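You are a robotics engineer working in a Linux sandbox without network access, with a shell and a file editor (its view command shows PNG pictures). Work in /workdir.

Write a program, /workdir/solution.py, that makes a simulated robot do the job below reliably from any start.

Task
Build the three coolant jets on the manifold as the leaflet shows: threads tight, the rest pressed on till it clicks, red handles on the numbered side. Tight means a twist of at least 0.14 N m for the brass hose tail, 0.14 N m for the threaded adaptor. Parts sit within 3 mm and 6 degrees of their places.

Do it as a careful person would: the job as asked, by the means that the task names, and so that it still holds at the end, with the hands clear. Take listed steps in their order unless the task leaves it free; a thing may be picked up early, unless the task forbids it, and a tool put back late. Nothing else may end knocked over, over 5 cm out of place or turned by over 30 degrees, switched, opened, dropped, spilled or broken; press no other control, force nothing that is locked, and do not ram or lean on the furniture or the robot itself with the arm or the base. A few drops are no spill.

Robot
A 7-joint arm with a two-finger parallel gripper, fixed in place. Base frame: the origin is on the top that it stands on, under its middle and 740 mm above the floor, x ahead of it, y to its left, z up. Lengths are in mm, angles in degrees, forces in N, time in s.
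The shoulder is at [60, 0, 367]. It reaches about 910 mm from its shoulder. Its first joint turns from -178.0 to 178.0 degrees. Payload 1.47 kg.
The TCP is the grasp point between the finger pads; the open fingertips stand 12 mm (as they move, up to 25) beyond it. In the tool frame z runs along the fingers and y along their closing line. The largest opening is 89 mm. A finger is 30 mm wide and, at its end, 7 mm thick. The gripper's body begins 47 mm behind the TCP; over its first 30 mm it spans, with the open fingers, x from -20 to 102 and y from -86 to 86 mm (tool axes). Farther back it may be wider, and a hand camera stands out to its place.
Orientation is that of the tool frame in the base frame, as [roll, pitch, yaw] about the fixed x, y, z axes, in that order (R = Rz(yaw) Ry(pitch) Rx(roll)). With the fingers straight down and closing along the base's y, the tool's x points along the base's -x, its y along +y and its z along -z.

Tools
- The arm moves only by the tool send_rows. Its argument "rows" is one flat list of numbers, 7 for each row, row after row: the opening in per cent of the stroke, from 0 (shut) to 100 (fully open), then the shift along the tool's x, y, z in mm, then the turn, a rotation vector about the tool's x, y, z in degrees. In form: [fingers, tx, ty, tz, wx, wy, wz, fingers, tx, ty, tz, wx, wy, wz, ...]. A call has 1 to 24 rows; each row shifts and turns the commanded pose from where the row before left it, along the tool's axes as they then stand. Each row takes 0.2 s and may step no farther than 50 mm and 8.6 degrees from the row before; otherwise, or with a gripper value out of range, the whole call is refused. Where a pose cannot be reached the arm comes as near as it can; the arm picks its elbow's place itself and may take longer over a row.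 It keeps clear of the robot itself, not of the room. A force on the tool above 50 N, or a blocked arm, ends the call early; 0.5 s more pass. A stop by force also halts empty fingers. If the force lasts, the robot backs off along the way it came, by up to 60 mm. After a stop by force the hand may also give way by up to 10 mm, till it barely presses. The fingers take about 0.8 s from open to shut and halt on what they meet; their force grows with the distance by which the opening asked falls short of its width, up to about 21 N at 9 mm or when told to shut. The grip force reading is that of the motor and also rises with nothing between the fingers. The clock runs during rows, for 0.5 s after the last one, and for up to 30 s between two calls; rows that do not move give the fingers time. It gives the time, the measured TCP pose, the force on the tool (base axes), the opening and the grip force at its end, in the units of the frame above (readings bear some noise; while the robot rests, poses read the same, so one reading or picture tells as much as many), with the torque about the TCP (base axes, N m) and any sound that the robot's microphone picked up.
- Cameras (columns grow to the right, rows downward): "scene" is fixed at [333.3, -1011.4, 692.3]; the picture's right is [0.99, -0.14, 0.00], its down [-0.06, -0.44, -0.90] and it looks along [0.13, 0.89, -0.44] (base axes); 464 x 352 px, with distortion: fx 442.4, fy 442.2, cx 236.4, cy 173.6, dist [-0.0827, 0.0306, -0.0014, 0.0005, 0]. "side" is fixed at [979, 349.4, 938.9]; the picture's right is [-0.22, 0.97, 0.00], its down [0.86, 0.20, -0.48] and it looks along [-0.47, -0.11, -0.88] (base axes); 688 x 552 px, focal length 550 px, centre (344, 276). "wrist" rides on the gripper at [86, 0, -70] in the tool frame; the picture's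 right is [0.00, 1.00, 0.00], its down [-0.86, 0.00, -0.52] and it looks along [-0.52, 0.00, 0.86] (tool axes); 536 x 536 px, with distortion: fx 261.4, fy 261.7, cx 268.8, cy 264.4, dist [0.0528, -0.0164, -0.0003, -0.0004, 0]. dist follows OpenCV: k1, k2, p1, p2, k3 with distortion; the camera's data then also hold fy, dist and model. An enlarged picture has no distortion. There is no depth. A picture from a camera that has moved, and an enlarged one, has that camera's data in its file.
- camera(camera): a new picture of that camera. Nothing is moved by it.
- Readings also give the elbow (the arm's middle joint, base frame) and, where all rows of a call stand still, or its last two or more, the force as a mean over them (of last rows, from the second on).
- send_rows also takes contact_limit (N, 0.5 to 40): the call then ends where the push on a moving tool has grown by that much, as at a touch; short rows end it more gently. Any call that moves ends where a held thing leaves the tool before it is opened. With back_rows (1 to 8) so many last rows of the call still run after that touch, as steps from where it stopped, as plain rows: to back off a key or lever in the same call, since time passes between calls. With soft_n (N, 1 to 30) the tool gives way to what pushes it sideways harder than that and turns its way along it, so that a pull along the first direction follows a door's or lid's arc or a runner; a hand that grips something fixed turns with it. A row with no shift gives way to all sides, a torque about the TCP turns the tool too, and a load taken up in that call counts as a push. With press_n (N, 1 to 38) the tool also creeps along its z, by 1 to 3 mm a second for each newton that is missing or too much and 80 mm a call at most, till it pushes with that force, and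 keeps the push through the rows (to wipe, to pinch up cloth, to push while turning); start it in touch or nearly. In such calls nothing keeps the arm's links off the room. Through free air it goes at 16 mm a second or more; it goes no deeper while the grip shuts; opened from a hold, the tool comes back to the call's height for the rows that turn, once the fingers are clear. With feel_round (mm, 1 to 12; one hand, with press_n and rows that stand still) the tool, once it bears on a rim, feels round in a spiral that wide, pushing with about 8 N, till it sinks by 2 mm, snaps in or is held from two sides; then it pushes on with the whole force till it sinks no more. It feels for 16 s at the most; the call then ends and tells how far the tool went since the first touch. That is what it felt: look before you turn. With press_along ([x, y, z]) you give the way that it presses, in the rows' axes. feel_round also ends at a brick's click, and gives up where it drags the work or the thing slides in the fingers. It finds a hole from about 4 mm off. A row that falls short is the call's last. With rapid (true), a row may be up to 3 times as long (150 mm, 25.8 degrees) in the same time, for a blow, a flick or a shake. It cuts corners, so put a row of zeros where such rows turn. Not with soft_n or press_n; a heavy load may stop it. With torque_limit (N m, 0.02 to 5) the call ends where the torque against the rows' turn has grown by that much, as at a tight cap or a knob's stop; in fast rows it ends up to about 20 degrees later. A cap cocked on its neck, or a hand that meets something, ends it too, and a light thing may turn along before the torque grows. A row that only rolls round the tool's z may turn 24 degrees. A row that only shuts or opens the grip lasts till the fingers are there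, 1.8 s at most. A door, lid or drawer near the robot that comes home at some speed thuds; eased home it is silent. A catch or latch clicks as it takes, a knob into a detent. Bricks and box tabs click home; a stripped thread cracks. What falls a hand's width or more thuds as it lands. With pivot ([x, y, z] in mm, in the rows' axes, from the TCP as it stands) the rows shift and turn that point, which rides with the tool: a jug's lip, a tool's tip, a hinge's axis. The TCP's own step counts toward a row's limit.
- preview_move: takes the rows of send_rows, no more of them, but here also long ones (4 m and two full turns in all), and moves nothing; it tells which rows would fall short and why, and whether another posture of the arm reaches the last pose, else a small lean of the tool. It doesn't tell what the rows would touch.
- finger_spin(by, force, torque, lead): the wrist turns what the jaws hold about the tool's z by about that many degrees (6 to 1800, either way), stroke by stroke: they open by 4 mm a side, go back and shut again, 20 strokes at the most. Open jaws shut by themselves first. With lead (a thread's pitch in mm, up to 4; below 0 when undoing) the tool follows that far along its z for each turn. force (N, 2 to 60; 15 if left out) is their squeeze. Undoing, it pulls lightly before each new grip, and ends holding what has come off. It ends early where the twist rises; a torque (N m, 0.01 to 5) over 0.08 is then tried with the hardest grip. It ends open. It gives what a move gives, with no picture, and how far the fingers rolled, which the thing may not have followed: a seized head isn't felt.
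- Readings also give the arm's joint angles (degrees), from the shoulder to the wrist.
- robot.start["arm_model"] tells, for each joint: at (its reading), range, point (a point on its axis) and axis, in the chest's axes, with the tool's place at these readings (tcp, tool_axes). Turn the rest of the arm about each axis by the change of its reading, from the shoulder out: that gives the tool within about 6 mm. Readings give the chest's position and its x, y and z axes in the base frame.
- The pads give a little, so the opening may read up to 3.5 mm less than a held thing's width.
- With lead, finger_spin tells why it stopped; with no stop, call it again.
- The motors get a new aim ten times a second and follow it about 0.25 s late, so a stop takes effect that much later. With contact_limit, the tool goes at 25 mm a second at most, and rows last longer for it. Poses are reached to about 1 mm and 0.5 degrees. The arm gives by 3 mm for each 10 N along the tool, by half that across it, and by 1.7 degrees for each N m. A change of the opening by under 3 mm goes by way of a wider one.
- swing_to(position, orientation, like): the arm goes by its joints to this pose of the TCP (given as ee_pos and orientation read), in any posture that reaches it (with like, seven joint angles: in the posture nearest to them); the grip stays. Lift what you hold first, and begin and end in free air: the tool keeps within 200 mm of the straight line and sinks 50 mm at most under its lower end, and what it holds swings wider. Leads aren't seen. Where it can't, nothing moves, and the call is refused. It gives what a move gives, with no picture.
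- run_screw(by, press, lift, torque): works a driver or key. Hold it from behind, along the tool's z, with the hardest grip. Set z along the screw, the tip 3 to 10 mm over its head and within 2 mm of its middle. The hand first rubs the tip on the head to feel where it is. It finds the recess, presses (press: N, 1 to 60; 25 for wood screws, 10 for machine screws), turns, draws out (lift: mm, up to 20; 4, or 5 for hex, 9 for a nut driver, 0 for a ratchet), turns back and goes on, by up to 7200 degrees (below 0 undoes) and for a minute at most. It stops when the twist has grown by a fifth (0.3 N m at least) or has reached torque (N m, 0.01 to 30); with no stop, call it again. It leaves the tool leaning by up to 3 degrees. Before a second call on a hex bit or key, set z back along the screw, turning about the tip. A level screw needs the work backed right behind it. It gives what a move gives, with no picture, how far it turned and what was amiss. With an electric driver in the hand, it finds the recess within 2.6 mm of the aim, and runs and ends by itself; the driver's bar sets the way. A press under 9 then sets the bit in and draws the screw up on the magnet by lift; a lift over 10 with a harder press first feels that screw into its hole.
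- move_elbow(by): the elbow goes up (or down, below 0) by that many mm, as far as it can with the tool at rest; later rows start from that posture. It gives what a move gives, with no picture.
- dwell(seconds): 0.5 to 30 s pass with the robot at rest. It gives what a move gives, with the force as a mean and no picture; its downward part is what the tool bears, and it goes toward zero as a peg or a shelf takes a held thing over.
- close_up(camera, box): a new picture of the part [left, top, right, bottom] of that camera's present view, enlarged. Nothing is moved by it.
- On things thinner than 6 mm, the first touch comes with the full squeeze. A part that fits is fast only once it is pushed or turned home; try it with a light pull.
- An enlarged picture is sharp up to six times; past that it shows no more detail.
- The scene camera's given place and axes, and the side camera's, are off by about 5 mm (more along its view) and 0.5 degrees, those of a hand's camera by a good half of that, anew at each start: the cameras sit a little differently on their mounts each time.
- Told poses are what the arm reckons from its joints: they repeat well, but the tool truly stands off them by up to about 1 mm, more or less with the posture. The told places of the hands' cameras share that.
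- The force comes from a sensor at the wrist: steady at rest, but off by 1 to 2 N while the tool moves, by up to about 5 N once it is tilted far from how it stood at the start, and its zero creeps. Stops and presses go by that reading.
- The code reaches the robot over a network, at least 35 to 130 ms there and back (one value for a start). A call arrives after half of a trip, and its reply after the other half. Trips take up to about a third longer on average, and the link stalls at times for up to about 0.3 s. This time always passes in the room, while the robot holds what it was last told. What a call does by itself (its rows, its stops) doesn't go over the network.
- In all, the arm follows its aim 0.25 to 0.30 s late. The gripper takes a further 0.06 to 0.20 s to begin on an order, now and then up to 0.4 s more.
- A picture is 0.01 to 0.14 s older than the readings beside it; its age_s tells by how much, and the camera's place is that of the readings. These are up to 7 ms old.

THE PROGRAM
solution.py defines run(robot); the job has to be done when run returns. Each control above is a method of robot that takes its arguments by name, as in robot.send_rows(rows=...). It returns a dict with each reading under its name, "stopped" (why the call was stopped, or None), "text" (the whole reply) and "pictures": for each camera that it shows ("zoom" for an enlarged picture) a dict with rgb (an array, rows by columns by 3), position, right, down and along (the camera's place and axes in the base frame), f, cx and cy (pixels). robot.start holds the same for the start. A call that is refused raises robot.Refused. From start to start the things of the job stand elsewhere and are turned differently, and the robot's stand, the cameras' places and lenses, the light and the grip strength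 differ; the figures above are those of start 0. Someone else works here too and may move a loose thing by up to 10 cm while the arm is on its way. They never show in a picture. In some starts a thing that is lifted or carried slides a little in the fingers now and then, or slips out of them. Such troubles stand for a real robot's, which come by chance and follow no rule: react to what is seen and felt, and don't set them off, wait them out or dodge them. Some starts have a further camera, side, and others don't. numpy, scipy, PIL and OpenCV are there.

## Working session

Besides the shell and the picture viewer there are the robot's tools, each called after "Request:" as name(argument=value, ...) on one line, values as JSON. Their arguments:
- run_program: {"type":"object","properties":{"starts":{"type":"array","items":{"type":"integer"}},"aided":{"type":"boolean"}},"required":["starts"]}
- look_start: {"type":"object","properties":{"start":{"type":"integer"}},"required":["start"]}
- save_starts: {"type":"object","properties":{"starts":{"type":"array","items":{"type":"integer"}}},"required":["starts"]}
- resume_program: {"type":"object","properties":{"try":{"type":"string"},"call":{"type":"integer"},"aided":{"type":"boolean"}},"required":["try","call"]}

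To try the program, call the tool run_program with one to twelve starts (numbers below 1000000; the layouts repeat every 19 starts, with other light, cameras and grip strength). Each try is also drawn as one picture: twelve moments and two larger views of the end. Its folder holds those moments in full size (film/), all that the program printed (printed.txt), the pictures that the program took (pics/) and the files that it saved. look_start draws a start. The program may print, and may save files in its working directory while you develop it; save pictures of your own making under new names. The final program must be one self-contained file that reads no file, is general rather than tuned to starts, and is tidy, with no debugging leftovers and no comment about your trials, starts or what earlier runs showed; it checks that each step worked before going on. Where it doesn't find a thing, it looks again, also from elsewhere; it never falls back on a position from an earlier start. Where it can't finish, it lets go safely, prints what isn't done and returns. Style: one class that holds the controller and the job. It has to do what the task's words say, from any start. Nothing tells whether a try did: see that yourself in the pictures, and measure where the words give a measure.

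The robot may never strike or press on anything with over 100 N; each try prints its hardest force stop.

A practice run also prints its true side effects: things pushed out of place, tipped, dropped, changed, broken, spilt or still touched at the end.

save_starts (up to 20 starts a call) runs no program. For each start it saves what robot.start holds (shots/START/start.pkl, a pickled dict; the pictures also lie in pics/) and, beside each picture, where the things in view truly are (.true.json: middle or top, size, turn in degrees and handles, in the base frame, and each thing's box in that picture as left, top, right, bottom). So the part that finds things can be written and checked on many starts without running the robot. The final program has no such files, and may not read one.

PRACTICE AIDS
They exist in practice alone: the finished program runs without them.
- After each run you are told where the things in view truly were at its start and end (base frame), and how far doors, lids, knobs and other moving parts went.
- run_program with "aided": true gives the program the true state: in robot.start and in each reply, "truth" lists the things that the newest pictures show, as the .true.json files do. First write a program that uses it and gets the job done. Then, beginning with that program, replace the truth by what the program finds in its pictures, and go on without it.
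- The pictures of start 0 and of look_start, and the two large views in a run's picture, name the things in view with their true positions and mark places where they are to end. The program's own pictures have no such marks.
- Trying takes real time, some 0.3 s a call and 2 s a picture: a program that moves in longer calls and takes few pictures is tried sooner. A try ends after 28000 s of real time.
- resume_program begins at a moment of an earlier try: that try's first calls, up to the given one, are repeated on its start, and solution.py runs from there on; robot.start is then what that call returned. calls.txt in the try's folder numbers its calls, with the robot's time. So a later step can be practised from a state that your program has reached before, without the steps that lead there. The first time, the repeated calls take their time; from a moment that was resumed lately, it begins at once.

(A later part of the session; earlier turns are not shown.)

```bash
cd /workdir/dev/src; cat 35_parts.py 40_arm.py
```

```text
# Parts in pictures

def surface(form):
    """Points round a shape, in its own frame: one convex group for each stretch of it."""
    rims = [level(np.arange(0, 360, 22.5)) * radius + UP * z for z, radius in form.profile]
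    groups = [np.vstack(pair) for pair in zip(rims, rims[1:])]
    return groups + [np.vstack([np.c_[corners, np.full(len(corners), z)] for z in ends])
                     for corners, *ends in form.prisms]


def points_of(thing):
    return np.vstack(surface(thing.form)) @ thing.axes.T + thing.foot


def middle_of(thing):
    return thing.foot + thing.axes[:, 2] * thing.form.height / 2


def standing(thing):
    return thing.axes[2, 2] > 0.95


def apart(part, others):
    return all(length(middle_of(part) - middle_of(other)) > 20 for other in others)


def covered(view, groups):
    """The pixels that convex groups of points cover."""
    mask = np.zeros(view.rgb.shape[:2], np.uint8)
    for points in groups:
        points = points[(points - view.eye) @ view.axes[:, 2] > 15]
        if len(points) > 2:
            cv2.fillConvexPoly(mask, cv2.convexHull(project(view, points).round().astype(np.int32)), 1)
    return mask


def silhouette(view, thing):
    return covered(view, [points @ thing.axes.T + thing.foot for points in surface(thing.form)])


def wholly_shown(view, thing):
    return in_sight(view, project(view, points_of(thing))).mean() > 0.85


def widened(mask, pixels):
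    size = 2 * max(1, int(round(abs(pixels)))) + 1
    kernel = cv2.getStructuringElement(cv2.MORPH_ELLIPSE, (size, size))
    return (cv2.dilate if pixels > 0 else cv2.erode)(mask, kernel)


def yellowness(rgb):
    tones = tone(rgb)
    return tones[..., :2].mean(-1) - tones[..., 2]


def redness(rgb):
    tones = tone(rgb)
    return tones[..., 0] - 1.5 * tones[..., 1] + 0.5 * tones[..., 2]


def judge(view, thing):
    """A fit's score, lessened as far as the picture lacks the thing's colour at its place."""
    scale = scale_at(view, thing.foot)
    mask = silhouette(view, thing)
    body = view.rgb[widened(mask, -scale) * view.free > 0]
    around = view.rgb[(widened(mask, 12 * scale) - widened(mask, 3 * scale)) * view.free > 0]
    if len(body) < 20 or len(around) < 20:
        return 0.0
    yellow, green = np.median(yellowness(body)), np.median(greenness(body))
    light = np.median(tone(body).mean(1)) - np.median(tone(around).mean(1))
    plain = yellow < 0.4 and abs(green) < 0.17
    share = {"yellow": yellow > 0.6, "green": green > 0.22 and yellow < 0.5,
             "grey": plain * (light + 0.68) / 0.3, "black": plain * -light / 0.2}[thing.form.colour]
    return thing.score * float(np.clip(share, 0, 1))


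def busy_spots(view, scale, hidden):
    """Pixels round which edges run in all directions, as they do on a small part, the busiest first."""
    busy = 0
    for size in (scale, 1.6 * scale):
        field = gradients(view, 0.6 * size).field * (1 - hidden)[..., None]
        busy = np.maximum(busy, cv2.GaussianBlur(length(field), (0, 0), 6 * size)
                          - length(cv2.GaussianBlur(field, (0, 0), 6 * size)))
    peaks = (busy == cv2.dilate(busy, np.ones((int(10 * scale) * 2 + 1,) * 2))) & (busy > 0.2)
    return np.argwhere(peaks)[np.argsort(-busy[peaks])][:, ::-1].astype(float)


def likely_shapes(view, pixel, scale):
    """The shapes whose colour shows round a pixel."""
    mask = cv2.circle(np.zeros(view.rgb.shape[:2], np.uint8), pixel.astype(int).tolist(), int(13 * scale), 1, -1)
    patch = view.rgb[mask > 0]
    yellow = yellowness(patch) > 0.75
    green = (greenness(patch) > 0.27) & ~yellow
    shapes = [TAIL, NOZZLE] * bool(yellow.mean() > 0.15) + [GREEN] * bool(green.mean() > 0.15)
    return shapes + [ADAPTOR, VALVE, GREY] * bool((yellow | green).mean() < 0.4)


def turn_handle(view, valve):
    """Turns a valve about its axis till its handle covers the red in the picture; tells how well it does."""
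    red = np.clip((redness(view.rgb) - 0.35) * 4, 0, 1) * view.free
    *body, handle = surface(VALVE)
    hull = covered(view, [points @ valve.axes.T + valve.foot for points in body])
    reach = covered(view, [np.vstack([handle @ (valve.axes @ turn(2, by)).T for by in range(0, 360, 30)]) + valve.foot])
    red = red * widened(reach, 2)
    options = []
    for by in range(0, 360, 8):
        axes = valve.axes @ turn(2, by)
        mask = covered(view, [handle @ axes.T + valve.foot]) * view.free
        if (view.eye - middle_of(valve)) @ axes[:, 1] > 0:
            mask = mask * (1 - hull)
        options.append(((red * mask).sum() / (np.maximum(red, mask).sum() + 10), axes))
    overlap, valve.axes = max(options, key=lambda option: option[0])
    return overlap


def fit_standing(view, form, foot, reach):
    """The best fit of a part that stands upright near a place."""
    yaws = range(0, 60, 15) if threaded(form) else [0]
    fit = seek(view, form, [(foot, turn(2, yaw)) for yaw in yaws], reach, grain=0.7)[0]
    fit = refine(view, form, fit.foot, fit.axes, np.eye(3)[:2], [UP] * threaded(form), reaches=(2, 1))
    if form is VALVE:
        turn_handle(view, fit)
    return refine(view, form, fit.foot, fit.axes, np.eye(3)[:2], [UP] * bool(form.symmetry), reaches=(1.2, 0.7, 0.5))


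def fit_lying(view, form, middle, reach):
    """The best fit of a part that lies on its side near a place of the surface under it."""
    def resting(fit):
        lowest = (np.vstack(surface(form)[:len(form.profile)]) @ fit.axes[2]).min() + fit.foot[2]
        at = middle_of(fit)
        fit.foot = fit.foot + on_plane(view, project(view, at), at[2] - lowest + middle[2]) - at
        return fit

    poses = []
    for yaw in range(0, 360, 15):
        axes = turn(2, yaw) @ turn(1, LYING_LEAN)
        poses.append((middle + UP * 11.5 - axes[:, 2] * form.height / 2, axes))
    fits = []
    for fit in seek(view, form, poses, reach, spacing=2, grain=0.9, keep=2):
        for reaches in ((2.5, 1.5), (1.2, 0.8), (0.7, 0.5)):
            turns = [UP, unit(np.cross(UP, fit.axes[:, 2]))] + [fit.axes[:, 2]] * bool(form.symmetry)
            fit = resting(refine(view, form, fit.foot, fit.axes, np.eye(3)[:2], turns, reaches=reaches))
            if form is VALVE and reaches[0] > 2:
                turn_handle(view, fit)
        fits.append(fit)
    return max(fits, key=lambda fit: fit.score)

# The arm and what is in its way

def arm_frames(model, joints):
    """Joint points, joint axes, and the tool's place and axes, from the chest, at these angles."""
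    axes, shift = np.eye(3), np.zeros(3)
    points, lines = [], []
    for point, line, step in zip(model.points, model.axes, rotvec(model.axes * (joints - model.at)[:, None])):
        points.append(axes @ point + shift)
        lines.append(axes @ line)
        shift = shift + axes @ (point - step @ point)
        axes = axes @ step
    return np.array(points), np.array(lines), axes @ model.tcp + shift, axes @ model.tool


def follow(model, joints, poses, rounds=3):
    """The joint angles and joint points along poses, by least joint motion; None if out of reach."""
    track = []
    for place, axes in zip(poses[:, :3] - model.chest, tool_axes(poses)):
        for attempt in range(rounds + 1):
            points, lines, tcp, tool = arm_frames(model, joints)
            error = np.r_[(place - tcp) / 300, Rotation.from_matrix(axes @ tool.T).as_rotvec()]
            if length(error) < 0.004:
                break
            if attempt == rounds:
                return None
            jacobian = np.vstack([np.cross(lines, tcp - points).T / 300, lines.T])
            step = jacobian.T @ np.linalg.solve(jacobian @ jacobian.T + 4e-4 * np.eye(6), error)
            joints = joints + np.degrees(step / max(1.0, abs(step).max() / 0.4))
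        if (joints < model.limits[:, 0]).any() or (joints > model.limits[:, 1]).any():
            return None
        track.append((joints, points + model.chest))
    return np.array([joints for joints, _ in track]), np.array([points for _, points in track])


def in_steps(poses, step=45.0, angle=8.0):
    """The poses after the first, with more between them so that no step is longer than given."""
    dense = []
    for start, end in zip(poses[:-1], poses[1:]):
        change = end - start
        count = int(np.ceil(max(length(change[:3]) / step, length(change[3:]) / angle, 1e-6)))
        dense.extend(start + change * (k + 1) / count for k in range(count))
    return np.array(dense)


def hand_boxes(gap):
    """Boxes (low corner, high corner) in the tool frame that enclose the hand at this opening."""
    tip = FINGERTIP - 55 + np.sqrt(55 ** 2 - (gap / 2 - 8.2) ** 2) + 0.2
    boxes = [((-22, -52, -90), (30, 52, -47)), ((-36, -52, -150), (36, 52, -90)),
             ((-58, -19, -127), (-34, 19, -88)), ((70, -15, -108), (106, 15, -60)),
             ((30, -6, -130), (80, 6, -95)), ((-40, -40, -290), (40, 40, -150))]
    for side in (1, -1):
        for half, out, low, high in ((15, 7, -13, 0), (15, 14, -42, -13), (16, 24, -55, -42), (9, 50, -85, -55)):
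            inner, outer = sorted((side * gap / 2, side * (gap / 2 + out)))
            boxes.append(((-half, inner, tip + low), (half, outer, tip + high)))
    return np.array(boxes, float)


def skin(boxes):
    """Points on the faces of boxes, the closer together the nearer a box is to the fingertips."""
    points = []
    for low, high in boxes:
        counts = np.ceil((high - low) / np.interp(high[2], [-150, -90, 0], [30, 14, 8])).astype(int) + 1
        grid = np.stack(np.meshgrid(*map(np.linspace, low, high, counts)), -1).reshape(-1, 3)
        points.append(grid[(np.isclose(grid, low) | np.isclose(grid, high)).any(1)])
    return np.vstack(points)


def solid(centre, half, axes=np.eye(3), radius=0.0, owner=None):
    """A box, widened all round its z by a radius."""
    centre, half = np.array(centre, float), np.array(half, float)
    extent = abs(axes) @ (half + [radius, radius, 0])
    return Record(centre=centre, half=half, axes=axes, radius=radius, owner=owner,
                  low=centre - extent, high=centre + extent)


def solids_of(thing):
    """Solids that enclose a thing."""
    form, solids = thing.form, []
    if len(form.profile):
        half = form.height / 2
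        solids.append(solid(thing.foot + thing.axes[:, 2] * half, (0, 0, half), thing.axes,
                            form.profile[:, 1].max(), thing))
    for corners, low, high in form.prisms:
        first, last = np.r_[corners.min(0), low], np.r_[corners.max(0), high]
        centre, half = thing.foot + thing.axes @ (first + last) / 2, (last - first) / 2
        if len(corners) == 4:
            solids.append(solid(centre, half, thing.axes, 0, thing))
        else:
            solids.append(solid(centre, half * UP, thing.axes, length(corners).max(), thing))
    return solids


def corners_of(body):
    """Points whose hull is a solid, with more between its ends."""
    rim = level(np.arange(0, 360, 22.5))
    rim = rim * body.radius + np.sign(rim.round(3)) * body.half
    return np.vstack([rim + UP * z for z in np.linspace(-1, 1, 9) * body.half[2]]) @ body.axes.T + body.centre


def distances(clouds, solids, cap=30.0):
    """The least distance from each cloud of points to each solid, up to a cap."""
    result = np.full((len(clouds), len(solids)), cap)
    low, high = clouds.min(1), clouds.max(1)
    for k, body in enumerate(solids):
        near = ((low < body.high + cap) & (high > body.low - cap)).all(1)
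        if near.any():
            local = np.maximum(abs((clouds[near] - body.centre) @ body.axes) - body.half, 0)
            side = np.maximum(np.hypot(local[..., 0], local[..., 1]) - body.radius, 0)
            result[near, k] = np.minimum(np.hypot(side, local[..., 2]).min(1), cap)
    return result


def carried(points, poses):
    """Where points of the tool frame are at each pose."""
    return points @ np.swapaxes(tool_axes(poses), 1, 2) + poses[:, None, :3]


def grips_of(form):
    """Ways to hold a part that squeeze it squarely, the best first.

    A grip gives the part's foot in the tool frame and the tool's tilt at which the part is upright.
    The direct ones are fit for mounting it; those that lay it can only move it on its side. One that
    takes a lying part by its ends gives the part's middle and the tool's own tilt instead.
    """
    along, across = np.meshgrid(np.arange(0.25, form.height, 0.5), np.arange(-12, 12.1))
    radius = np.interp(along, *form.profile.T)
    radius[threaded(form) & (along > 10) & (along < 21)] = 12.5
    half = np.sqrt(np.maximum(radius ** 2 - across ** 2, 0))
    grips = []
    for tilt in (0, 12, -12, 24, -24, 34, -34, 44, -42, 54, 60, *np.arange(0, form.lean + 1, 4) + MOST_TILT, 90, 106, 125):
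        up, side = turn(1, -tilt) @ -UP, turn(1, -tilt)[:, 0] * (1 if tilt >= 0 else -1)
        corner = np.array([-15 if tilt >= 0 else 15, 0, FINGERTIP])
        lays = tilt > MOST_TILT + form.lean
        for height in np.arange(-14, 30, 4) if lays else np.union1d(np.arange(2, 42, 4 if tilt < 60 else 2), form.grip):
            for offset in np.arange(-3, 22, 6) if tilt < 60 else np.arange(-15, 7, 1.0):
                foot = corner - up * height + side * offset
                x, z = (foot[k] + up[k] * along + side[k] * across for k in (0, 2))
                beyond = np.maximum(abs(x) - 15, z - FINGERTIP)
                width = 2 * half[beyond < 1].max(initial=0)
                contact = ((beyond < -1) & (across == 0) & (2 * half > width - 0.8)).sum() / 2
                if width > 12 and contact >= 2.5:
                    direct = tilt == 0 and height == form.grip and abs(foot[0]) < 7
                    cost = (10 * (not direct) + 10 * lays + abs(tilt) / 12 + (26 - width) / 6 + 6 / min(contact, 10)
                            + abs(height - form.grip) / 30 + abs(foot[0]) / 10 * (tilt == 0))
                    grips.append(Record(tilt=tilt, foot=foot, width=width, direct=direct, lays=lays, ends=False, cost=cost))
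        if abs(tilt) < 55:
            middle = corner + up * 9.5 + side * max(0.0, 15 - 0.38 * abs(tilt))
            grips.append(Record(tilt=tilt, middle=middle, width=form.height, direct=False, lays=True, ends=True,
                                cost=27 + abs(tilt) / 12))
    return sorted(grips, key=lambda grip: grip.cost)


def grip_poses(part, grip):
    """The tool poses at which a grip takes a part as it stands or lies."""
    axis, form, tilts = part.axes[:, 2], part.form, grip.tilt
    own = heading(part.axes[:, 0])
    if grip.ends:
        yaws = heading(axis) + np.array([] if standing(part) else [90, -90])
    elif not standing(part):
        lean = np.degrees(np.arccos(axis[2]))
        yaws, tilts = heading(axis) + np.array([180, 0]), grip.tilt + np.array([-lean, lean])
    elif threaded(form):
        yaws = own + np.arange(30, 390, 60.0)
    elif form is VALVE and grip.direct:
        yaws = own + 90 + np.array([0, 8, -8, 15, -15])
    else:
        yaws = own + np.arange(0, 360, 15.0)
    poses = np.c_[np.zeros((len(yaws), 3)), yaws, np.broadcast_to(tilts, yaws.shape)]
    place, in_tool = (middle_of(part), grip.middle) if grip.ends else (part.foot, grip.foot)
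    poses[:, :3] = place - tool_axes(poses) @ in_tool
    return poses[(poses[:, 4] > LEAST_TILT - 4) & (poses[:, 4] <= MOST_TILT)]


def placing_pose(held, place, yaw):
    """The tool pose that stands a held part on a place, or lays it there if the tool can't tilt so far."""
    upright = np.degrees(np.arctan2(held.axes[0, 2], -held.axes[2, 2]))
    tilt, anchor = np.clip(upright, LEAST_TILT, MOST_TILT), held.foot
    if abs(held.axes[1, 2]) > 0.7:
        tilt, anchor = held.tilt, middle_of(held)
    elif abs(upright - tilt) > held.form.lean + 5:
        tilt, anchor = upright - np.sign(upright) * LYING_LEAN, middle_of(held)
    pose = np.array([0, 0, 0, yaw, tilt])
    pose[:3] = np.r_[(place - tool_axes(pose) @ anchor)[:2], place[2] - lowest(points_of(held), pose)]
    return pose


def lowest(points, pose):
    return (points @ tool_axes(pose)[2]).min() + pose[2]


def hover_over(pose, points, slanted=False):
    """The pose from which to come in on a pose, straight down or along the fingers."""
    way = -tool_axes(pose)[:, 2] if slanted else UP
    return np.r_[pose[:3] + way / way[2] * max(TRAVEL_FLOOR - lowest(points, pose), 25), pose[3:]]


def blocked(eye, targets, solids):
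    """Which targets a solid hides from an eye."""
    steps = np.r_[np.arange(12, 130, 9), np.arange(135, 420, 24)][:, None]
    steps = np.minimum(steps, length(eye - targets)[:, None, None])
    return distances(targets[:, None] + unit(eye - targets)[:, None] * steps, solids, 1.0).min(1) < 1


STAND = [solid((-5, 45, 80), (136, 176, 21)), solid((0, 0, 30), (0, 0, 30), radius=112),
         solid((60, 0, 108), (0, 0, 8), radius=66), solid((60, 0, 265), (0, 0, 165), radius=56),
         solid((-95, 170, 600), (0, 0, 500), radius=45)]
```

```bash
cd /workdir/dev/src; cat 50_control.py 60_survey.py
```

```text
class JetBuilder:
    """Moves the arm, looks, and builds the jets."""

    def __init__(self, robot):
        self.robot = robot
        self.state = robot.start
        self.commanded = self.tcp, self.axes
        self.opening = 100.0
        self.heard = ""
        told = robot.start["arm_model"]
        self.model = Record(at=np.array(told["at"]), points=np.array(told["point"]), axes=unit(np.array(told["axis"])),
                            limits=np.array(told["range"]) + [4, -4], tcp=np.array(told["tcp"]),
                            tool=Rotation.from_matrix(np.array(told["tool_axes"]).T).as_matrix(),
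                            chest=np.array(robot.start["chest position"], float))
        self.shoulder = self.model.chest + self.model.points[0]
        self.lens = make_view(robot.start["pictures"]["wrist"])
        self.mount = Record(place=(self.lens.eye - self.tcp) @ self.axes, axes=self.axes.T @ self.lens.axes)
        self.mount_error = np.zeros(6)
        self.skins = {}
        self.fixtures = []
        self.bounds = []
        self.manifold = self.strip = self.leaflet = None
        self.loose = []
        self.ports = []
        self.grips = {form.name: grips_of(form) for form, _ in STEPS}
        self.bench = None
        self.held = None

    # Moving

    @property
    def tcp(self):
        return np.array(self.state["ee_pos"], float)

    @property
    def axes(self):
        return Rotation.from_euler("xyz", self.state["orientation"], degrees=True).as_matrix()

    @property
    def joints(self):
        return np.array(self.state["joint angles"], float)

    @property
    def pose(self):
        yaw = heading(self.axes[:, 1]) - 90
        tilt = np.degrees(np.arctan2(-self.axes[:, 2] @ level(yaw), -self.axes[2, 2]))
        expected = self.bearing(self.tcp) + 180 - self.joints[6]
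        return np.r_[self.tcp, expected + wrap(yaw - expected), tilt]

    @property
    def holding(self):
        return self.state["finger_gap"] > 7

    def bearing(self, place):
        return heading(place[..., :3] - self.shoulder)

    def radius(self, place):
        return length(place[..., :2] - self.shoulder[:2])

    def call(self, control, **arguments):
        try:
            reply = getattr(self.robot, control)(**arguments)
        except self.robot.Refused as refusal:
            self.commanded = self.tcp, self.axes
            raise Setback(f"{control} was refused: {refusal}") from refusal
        if "ee_pos" in reply:
            self.state = reply
            if reply["stopped"] or "out of reach" in reply["text"] or "press_n" in arguments or control != "send_rows":
                self.commanded = self.tcp, self.axes
        self.heard += " ".join(line for line in reply["text"].splitlines() if line.startswith("heard"))
        return reply

    def rows(self, poses):
        (place, axes), rows = self.commanded, []
        for pose, following in zip(poses, tool_axes(poses)):
            spin = Rotation.from_matrix(axes.T @ following).as_rotvec(degrees=True)
            rows.append([self.opening, *((pose[:3] - place) @ axes), *spin])
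            place, axes = pose[:3], following
        return rows

    def send(self, rows, **options):
        """Sends rows in as many calls as it takes; gives the reason if they were stopped."""
        for first in range(0, len(rows), 24):
            reply = self.call("send_rows", rows=[float(v) for row in rows[first:first + 24] for v in row], **options)
            if reply["stopped"]:
                return reply["stopped"]
        return None

    def still(self, count=1):
        return [[self.opening, 0, 0, 0, 0, 0, 0]] * count

    def move(self, *poses, step=42.0, **options):
        """Goes through poses in straight lines; gives the reason if it was stopped."""
        poses = np.array([self.pose, *poses])
        poses[1:, 3] -= 360 * round((poses[1, 3] - poses[0, 3]) / 360)
        stopped = self.send(self.rows(in_steps(poses, step, 6.5)) + self.still(2), **options)
        if not stopped:
            self.reckon(poses[-1])
        if self.held and not self.holding:
            raise Setback(f"the {self.held.form.name} slipped out of the fingers")
        return stopped

    def reckon(self, goal):
        """Rows count from the commanded pose: draws the notion of it toward the reading, unless the tool is pushed."""
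        axes = tool_axes(goal)
        shift, spin = self.tcp - goal[:3], Rotation.from_matrix(self.axes @ axes.T).as_rotvec(degrees=True)
        pushed = abs(self.state["ft_force"][2]) > 4
        share = 1.0 if length(shift) > 2 + 6 * pushed or length(spin) > 1.5 else 0.3 * (not pushed)
        self.commanded = goal[:3] + share * shift, rotvec(share * spin) @ axes

    def reach(self, *poses, within=2.0, **options):
        """Goes through poses where nothing is to be met, and makes up for a small miss of the last one."""
        for last in (False, False, True):
            stopped = self.move(*poses, **options)
            miss, askew = length(self.tcp - poses[-1][:3]), length(wrap(self.pose[3:] - poses[-1][3:]))
            if stopped or miss > (3 if last else 12) or askew > (3 if last else 12):
                raise Setback(f"the hand was stopped: {stopped or 'it fell short'}")
            if miss < within and askew < 1.5:
                return
            poses = poses[-1:]

    def set_gap(self, gap):
        self.opening = float(np.clip(100 * gap / STROKE, 0, 100))
        self.send(self.still())

    # Planning ways

    @property
    def built(self):
        return [part for port in self.ports for part in port.parts]

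    def obstacles(self, without=()):
        things = [thing for thing in self.loose + self.built if not any(thing is other for other in without)]
        return STAND + self.fixtures + self.bounds + [body for thing in things for body in solids_of(thing)]

    def hand_points(self, gap, load=None):
        """Points on the hand, and on what it holds, in the tool frame."""
        gap = round(gap)
        if gap not in self.skins:
            self.skins[gap] = skin(hand_boxes(gap))
        if load is None:
            return self.skins[gap]
        return np.vstack([self.skins[gap], points_of(load)[::3]])

    def arm_track(self, joints, poses, solids):
        """The joint angles along poses, if the arm can follow them and its links stay clear."""
        track = follow(self.model, joints, poses)
        if track is None:
            return None
        angles, points = track
        links = points[:, 5, None] + (points[:, 3] - points[:, 5])[:, None] * np.linspace(0, 1, 7)[:, None]
        if distances(links, solids, cap=60).min() < 52 or links[..., 2].min() < 60:
            return None
        elbow = (points[:, 3] - self.shoulder)[:, :2]
        ahead = level(self.bearing(poses))[:, :2]
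        astray = length(elbow - ahead * np.maximum((elbow * ahead).sum(1), 0)[:, None])
        return None if astray.max() > max(ELBOW_ROOM, astray[0] + 5) else angles

    def nearest_yaws(self, pose):
        """The pose with its yaw counted in the ways that the last joint may allow."""
        facing = self.bearing(pose) + 180
        offset = wrap(pose[3] - facing)
        offsets = [offset] + ([offset - 360 * np.sign(offset)] if abs(offset) > 150 else [])
        return [np.r_[pose[:3], facing + each, pose[4]] for each in offsets]

    def ways(self, start, goal):
        """Ways from start to goal as lists of poses, the low and direct ones first."""
        def at(pose, z, radius=None):
            place = pose[:3] if radius is None else self.shoulder + level(self.bearing(pose)) * radius
            return np.r_[place[:2], z, pose[3:]]

        yield [start, goal]
        lowest = max(start[2], goal[2])
        for z in [lowest] + [z for z in (130, 170, 220, 280, 350, 430) if z > lowest + 15]:
            yield [start, at(start, z), at(goal, z), goal]
            first, last = (at(pose, z, np.clip(self.radius(pose), 310, 580)) for pose in (start, goal))
            middle = at((first + last) / 2, z, (self.radius(first) + self.radius(last)) / 2)
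            yield [start, at(start, z), first, middle, last, at(goal, z), goal]
            yield [start, first, middle, last, goal]

    def route(self, goal, onward, margin=14.0):
        """A clear way to a pose, from which the arm can also go on to another."""
        start, solids = self.pose, self.obstacles()
        points = self.hand_points(self.state["finger_gap"], self.held)
        floor = min(TRAVEL_FLOOR, lowest(points, start), lowest(points, goal)) - 4
        for goal in self.nearest_yaws(goal):
            last = [] if onward is None else [np.r_[onward[:3], goal[3] + wrap(onward[3] - goal[3]), onward[4]]]
            ends = distances(carried(points, np.array([start, goal])), solids, margin)
            needed = ends.min(0) - 2 * (ends.min(0) > 2.5) - 0.01
            tries = 0
            for way in self.ways(start, goal):
                clouds = carried(points, in_steps(np.array(way), 20.0, 10.0))
                if clouds[..., 2].min() < floor or (distances(clouds, solids, margin) < needed).any():
                    continue
                if self.arm_track(self.joints, in_steps(np.array(way + last), 25.0, 10.0), solids) is not None:
                    if self.allowed(way[1:] + last):
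                        return way[1:]
                    tries += 1
                    if tries == 2:
                        break
        return None

    def allowed(self, poses):
        """Asks the robot whether it can follow these poses from where it is."""
        dense = in_steps(np.array([self.pose, *poses]), 400.0, 45.0)[:24]
        reply = self.call("preview_move", rows=[float(v) for row in self.rows(dense) for v in row])
        return "would fall short" not in reply["text"]

    def plain_joints(self, pose):
        """Joint angles for a pose with the elbow up, or None if that does not reach it."""
        bearing = self.bearing(pose)
        seed = np.array([bearing, 10.0, 0, 110, 0, 60, wrap(bearing + 180 - pose[3])])
        track = follow(self.model, seed, pose[None], rounds=14)
        return None if track is None else track[0][0]

    def take_posture(self, bearing):
        """Rises well clear of the work and swings into the elbow-up posture."""
        start, height = self.pose, max([200] + [part.foot[2] + 170 for part in self.built])
        outward = self.shoulder + max(self.radius(start), 360) * level(self.bearing(start))
        for place in (outward, start) if start[2] < height - 10 else ():
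            if any(self.go(np.r_[place[:2], z, start[3:]]) for z in np.linspace(height, start[2], 4)[:3]):
                break
        pose = np.r_[(self.shoulder + 400 * level(bearing))[:2], 340, bearing + 180, 10]
        self.call("swing_to", position=pose[:3].tolist(), like=self.plain_joints(pose).tolist(),
                  orientation=Rotation.from_matrix(tool_axes(pose)).as_euler("xyz", degrees=True).tolist())

    def untwist(self):
        """Takes the elbow-up posture again if the arm has wound itself out of it."""
        if abs(self.joints[2]) > 28 or abs(self.joints[4]) > 60:
            self.take_posture(self.bearing(self.manifold.foot))

    def go(self, goal, onward=None):
        """Travels to a pose if there is a clear way; tells whether there was."""
        way = self.route(goal, onward) if self.plain_joints(goal) is not None else None
        if way:
            self.reach(self.pose, *way)
        return bool(way)

    # Looking

    @property
    def screens(self):
        """The solids that may hide something."""
        return STAND + self.fixtures + [solids_of(part)[0] for part in self.built]

    def eye_at(self, pose):
        return pose[:3] + tool_axes(pose) @ self.mount.place

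    def aim(self, view, error):
        """Sets a hand-camera view's place from the tool's and the mount's error."""
        view.eye = view.tcp + view.tool @ (self.mount.place + error[:3])
        view.axes = view.tool @ rotvec(error[3:]) @ self.mount.axes
        return view

    def snap(self, target, half, fingers=True):
        """An enlarged picture of what lies round a point, by the hand's camera from where it is."""
        lens = self.aim(Record(**vars(self.lens), tcp=self.tcp, tool=self.axes), self.mount_error)
        rim = project(lens, target + level(np.arange(0, 360, 30)) * half)
        size = min(lens.rgb.shape[:2])
        side = np.clip(np.ptp(rim, axis=0).max(), size / 6, size)
        corner = np.clip((rim.min(0) + rim.max(0) - side) / 2, 0, np.array(lens.rgb.shape[1::-1]) - side)
        reply = self.call("close_up", camera="wrist", box=[int(v) for v in (*corner, *(corner + side))])
        view = make_view(reply["pictures"]["zoom"])
        view.tcp, view.tool = self.tcp, self.axes
        self.aim(view, self.mount_error)
        view.free = np.ones(view.rgb.shape[:2], np.float32)
        boxes = hand_boxes(self.state["finger_gap"])
        for box in np.vstack([boxes[:1], boxes[6:]]) if fingers else boxes[:1]:
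            corners = np.stack(np.meshgrid(*box.T), -1).reshape(-1, 3) @ view.tool.T + view.tcp
            cv2.fillConvexPoly(view.free, cv2.convexHull(project(view, corners).astype(np.int32)), 0)
        return view

    def look(self, target, half, distance, yaws=None, tilts=(13, 0, 28, -15, 45), ahead=13.0):
        """Brings the camera over a point, which it then sees so far ahead of the tool's line, and takes a picture."""
        if yaws is None:
            yaws = self.bearing(target) + 180 + np.array([0, 45, -45, 90, -90])
        solids, points = self.obstacles(), self.hand_points(self.state["finger_gap"], self.held)
        for tilt in tilts:
            for yaw in yaws:
                pose = np.array([0, 0, 0, yaw, tilt], float)
                sight = np.array([-np.sin(np.radians(ahead)), 0, np.cos(np.radians(ahead))])
                pose[:3] = target - tool_axes(pose) @ (sight * distance + self.mount.place)
                if (lowest(points, pose) > TRAVEL_FLOOR and distances(carried(points, pose[None]), solids).min() > 20
                        and not blocked(self.eye_at(pose), target[None], self.screens)[0] and self.go(pose)):
                    return self.snap(target, half)
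        return None

    # Finding the manifold and the fixed things

    def find_manifold(self):
        bars = [bar for picture in self.robot.start["pictures"].values()
                for bar in green_bars(make_view(picture), self.shoulder)]
        bars.sort(key=lambda bar: -bar[0])
        self.take_posture(np.clip(self.bearing(bars[0][1]), -75, 75) if bars else 0.0)
        for sideways in (0, 60, -60, 120, -120, None):
            for _, middle, yaw in bars[:4]:
                view = self.look(middle, 230, 480)
                if view is None:
                    continue
                poses = [(middle, turn(2, yaw + by)) for by in np.arange(-15, 15.1, 1.5)]
                fit = seek(view, MANIFOLD, poses, 90, spacing=6, grain=1.8)[0]
                fit = refine(view, MANIFOLD, fit.foot, fit.axes, np.eye(3), [UP], 4, (6, 4, 2.5, 1.5))
                if fit.score > 0.45:
                    return fit, view
            if sideways is not None:
                self.move(np.r_[self.pose[:3], self.bearing(self.tcp) + 180 + sideways, 10])
                bars = green_bars(self.snap(self.tcp * [1, 1, 0], 2000), self.shoulder)
        return None, None

    def calibrate(self, fit, views):
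        """Fits the manifold's place and the error of the camera's mount to several views together."""
        def manifold(values):
            return np.r_[values[:2], 0], turn(2, values[2])

        def errors(values):
            foot, axes = manifold(values)
            parts = [((project(self.aim(view, values[3:]), edges.points @ axes.T + foot) - found)
                      * edges.normals).sum(1) * np.sqrt(weights * len(weights)) / scale_at(view, foot)
                     for view, (edges, found, weights) in zip(views, observed)]
            return np.concatenate(parts + [values[3:] * [0.1, 0.1, 0.1, 2, 2, 2]])

        values = np.r_[fit.foot[:2], heading(fit.axes[:, 0]), self.mount_error]
        foot, axes = manifold(values)
        fits = []
        for view in views:
            rough = seek(view, MANIFOLD, [(foot, axes)], 14, spacing=4, grain=1.2)[0]
            fits.append(refine(view, MANIFOLD, rough.foot, axes, np.eye(3), [UP], 4, (4, 3, 2, 1.2)))
        for reach in (1.5, 1.2, 1.0):
            observed = []
            for view, each in zip(views, fits):
                edges = contour(view, MANIFOLD, each.foot, each.axes, 4)
                observed.append((edges, *nearest_edges(view, edges, 1.0, 1.5 + reach * scale_at(view, foot))))
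            values = least_squares(errors, values, loss="soft_l1", f_scale=0.4).x
            errors(values)
            foot, axes = manifold(values)
            fits = [Record(form=MANIFOLD, foot=foot, axes=axes)] * len(views)
        self.mount_error = values[3:]
        return fits[0]

    @staticmethod
    def lettering(view, manifold, side):
        """How strongly the block's long face on this side (1 or -1) shows dark signs under the ports."""
        along, z = np.meshgrid(np.arange(-14, 14, 0.5), np.arange(13, 31, 0.5))
        contrasts = []
        for x, _, _ in MANIFOLD.rings:
            face = np.dstack([along + x, np.full(z.shape, side * 18.7), z])
            pixels = project(view, face @ manifold.axes.T + manifold.foot)
            if in_sight(view, pixels).all():
                patch = cv2.GaussianBlur(sample(tone(view.rgb).mean(2), pixels), (0, 0), 1)
                contrasts.append(np.median(patch) - np.percentile(patch, 3))
        return np.median(contrasts) if contrasts else 0.0

    def find_leaflet(self):
        """Finds the leaflet, and bars the room behind it and beyond the work for the hand and the arm."""
        foot, axes = self.manifold.foot, self.manifold.axes
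        poses = [(foot + axes[:, 1] * 190, axes @ turn(2, by) @ turn(0, LEAFLET.lean)) for by in np.arange(-24, 24.1, 2)]
        for sideways in (0, 25, -25):
            yaws = heading(axes[:, 1]) + sideways + np.array([0, 20, -20, 40, -40])
            view = self.look(foot + axes @ [0, 230, 80], 330, 480, yaws, (0, 10, -15), 28)
            if view is None:
                continue
            fit = seek(view, LEAFLET, poses, 130, spacing=8, grain=2.5)[0]
            fit = refine(view, LEAFLET, fit.foot, fit.axes, np.eye(3)[:2], [UP], 6, (12, 8, 5, 3))
            if fit.score > 0.4:
                self.leaflet = fit
                self.fixtures.append(solid(fit.foot + fit.axes @ [0, 150, -70], (215, 156, 72), fit.axes))
                depth = (fit.foot - foot) @ axes[:, 1] + 200
                break
        else:
            depth = 150
        along = (self.shoulder - foot) @ axes[:, 0]
        self.bounds = [solid(foot + axes @ [0, depth + 200, 0], (2000, 200, 2000), axes)]
        self.bounds += [solid(foot + axes[:, 0] * side * (max(590, side * along + 250) + 200), (200, 2000, 2000), axes)
                        for side in (1, -1)]

    def find_fixtures(self):
        """Finds the manifold, its numbered side, and the strip and the leaflet beside it."""
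        fit, first = self.find_manifold()
        if fit is None:
            return False
        close = {}
        for side, end in ((1, 1), (1, -1), (-1, -1), (-1, 1)):
            yaws = heading(fit.axes[:, 0]) + side * 90 + np.array([0, 20, -20, 40, -40, 60, -60])
            middle = fit.foot * [1, 1, 0] + fit.axes[:, 0] * end * 85 + UP * 25
            close[side, end] = self.look(middle, 90, 200, yaws, (0, -10, 10, 25), 29)
        close = {place: view for place, view in close.items() if view}
        if len(close) < 2:
            return False
        manifold = self.calibrate(fit, [first, *close.values()])
        if sum(side * (self.lettering(view, manifold, -side) - 0.2) for (side, _), view in close.items()) < 0:
            manifold.axes = manifold.axes @ turn(2, 180)
        self.manifold = manifold
        self.fixtures = solids_of(manifold)
        poses = [(manifold.foot - manifold.axes[:, 1] * 100, manifold.axes @ turn(2, by)) for by in range(-12, 13, 2)]
        strip = seek(first, STRIP, poses, 60, spacing=5, grain=1.8)[0]
        strip = refine(first, STRIP, strip.foot, strip.axes, np.eye(3)[:2], [UP], 4, (5, 3, 2, 1.5))
        if strip.score > 0.4:
            self.strip = strip
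            self.fixtures += solids_of(strip)
        self.ports = [Record(place=manifold.foot + manifold.axes @ [x, 0, z], parts=[]) for x, z, _ in MANIFOLD.rings]
        self.find_leaflet()
        return True
```

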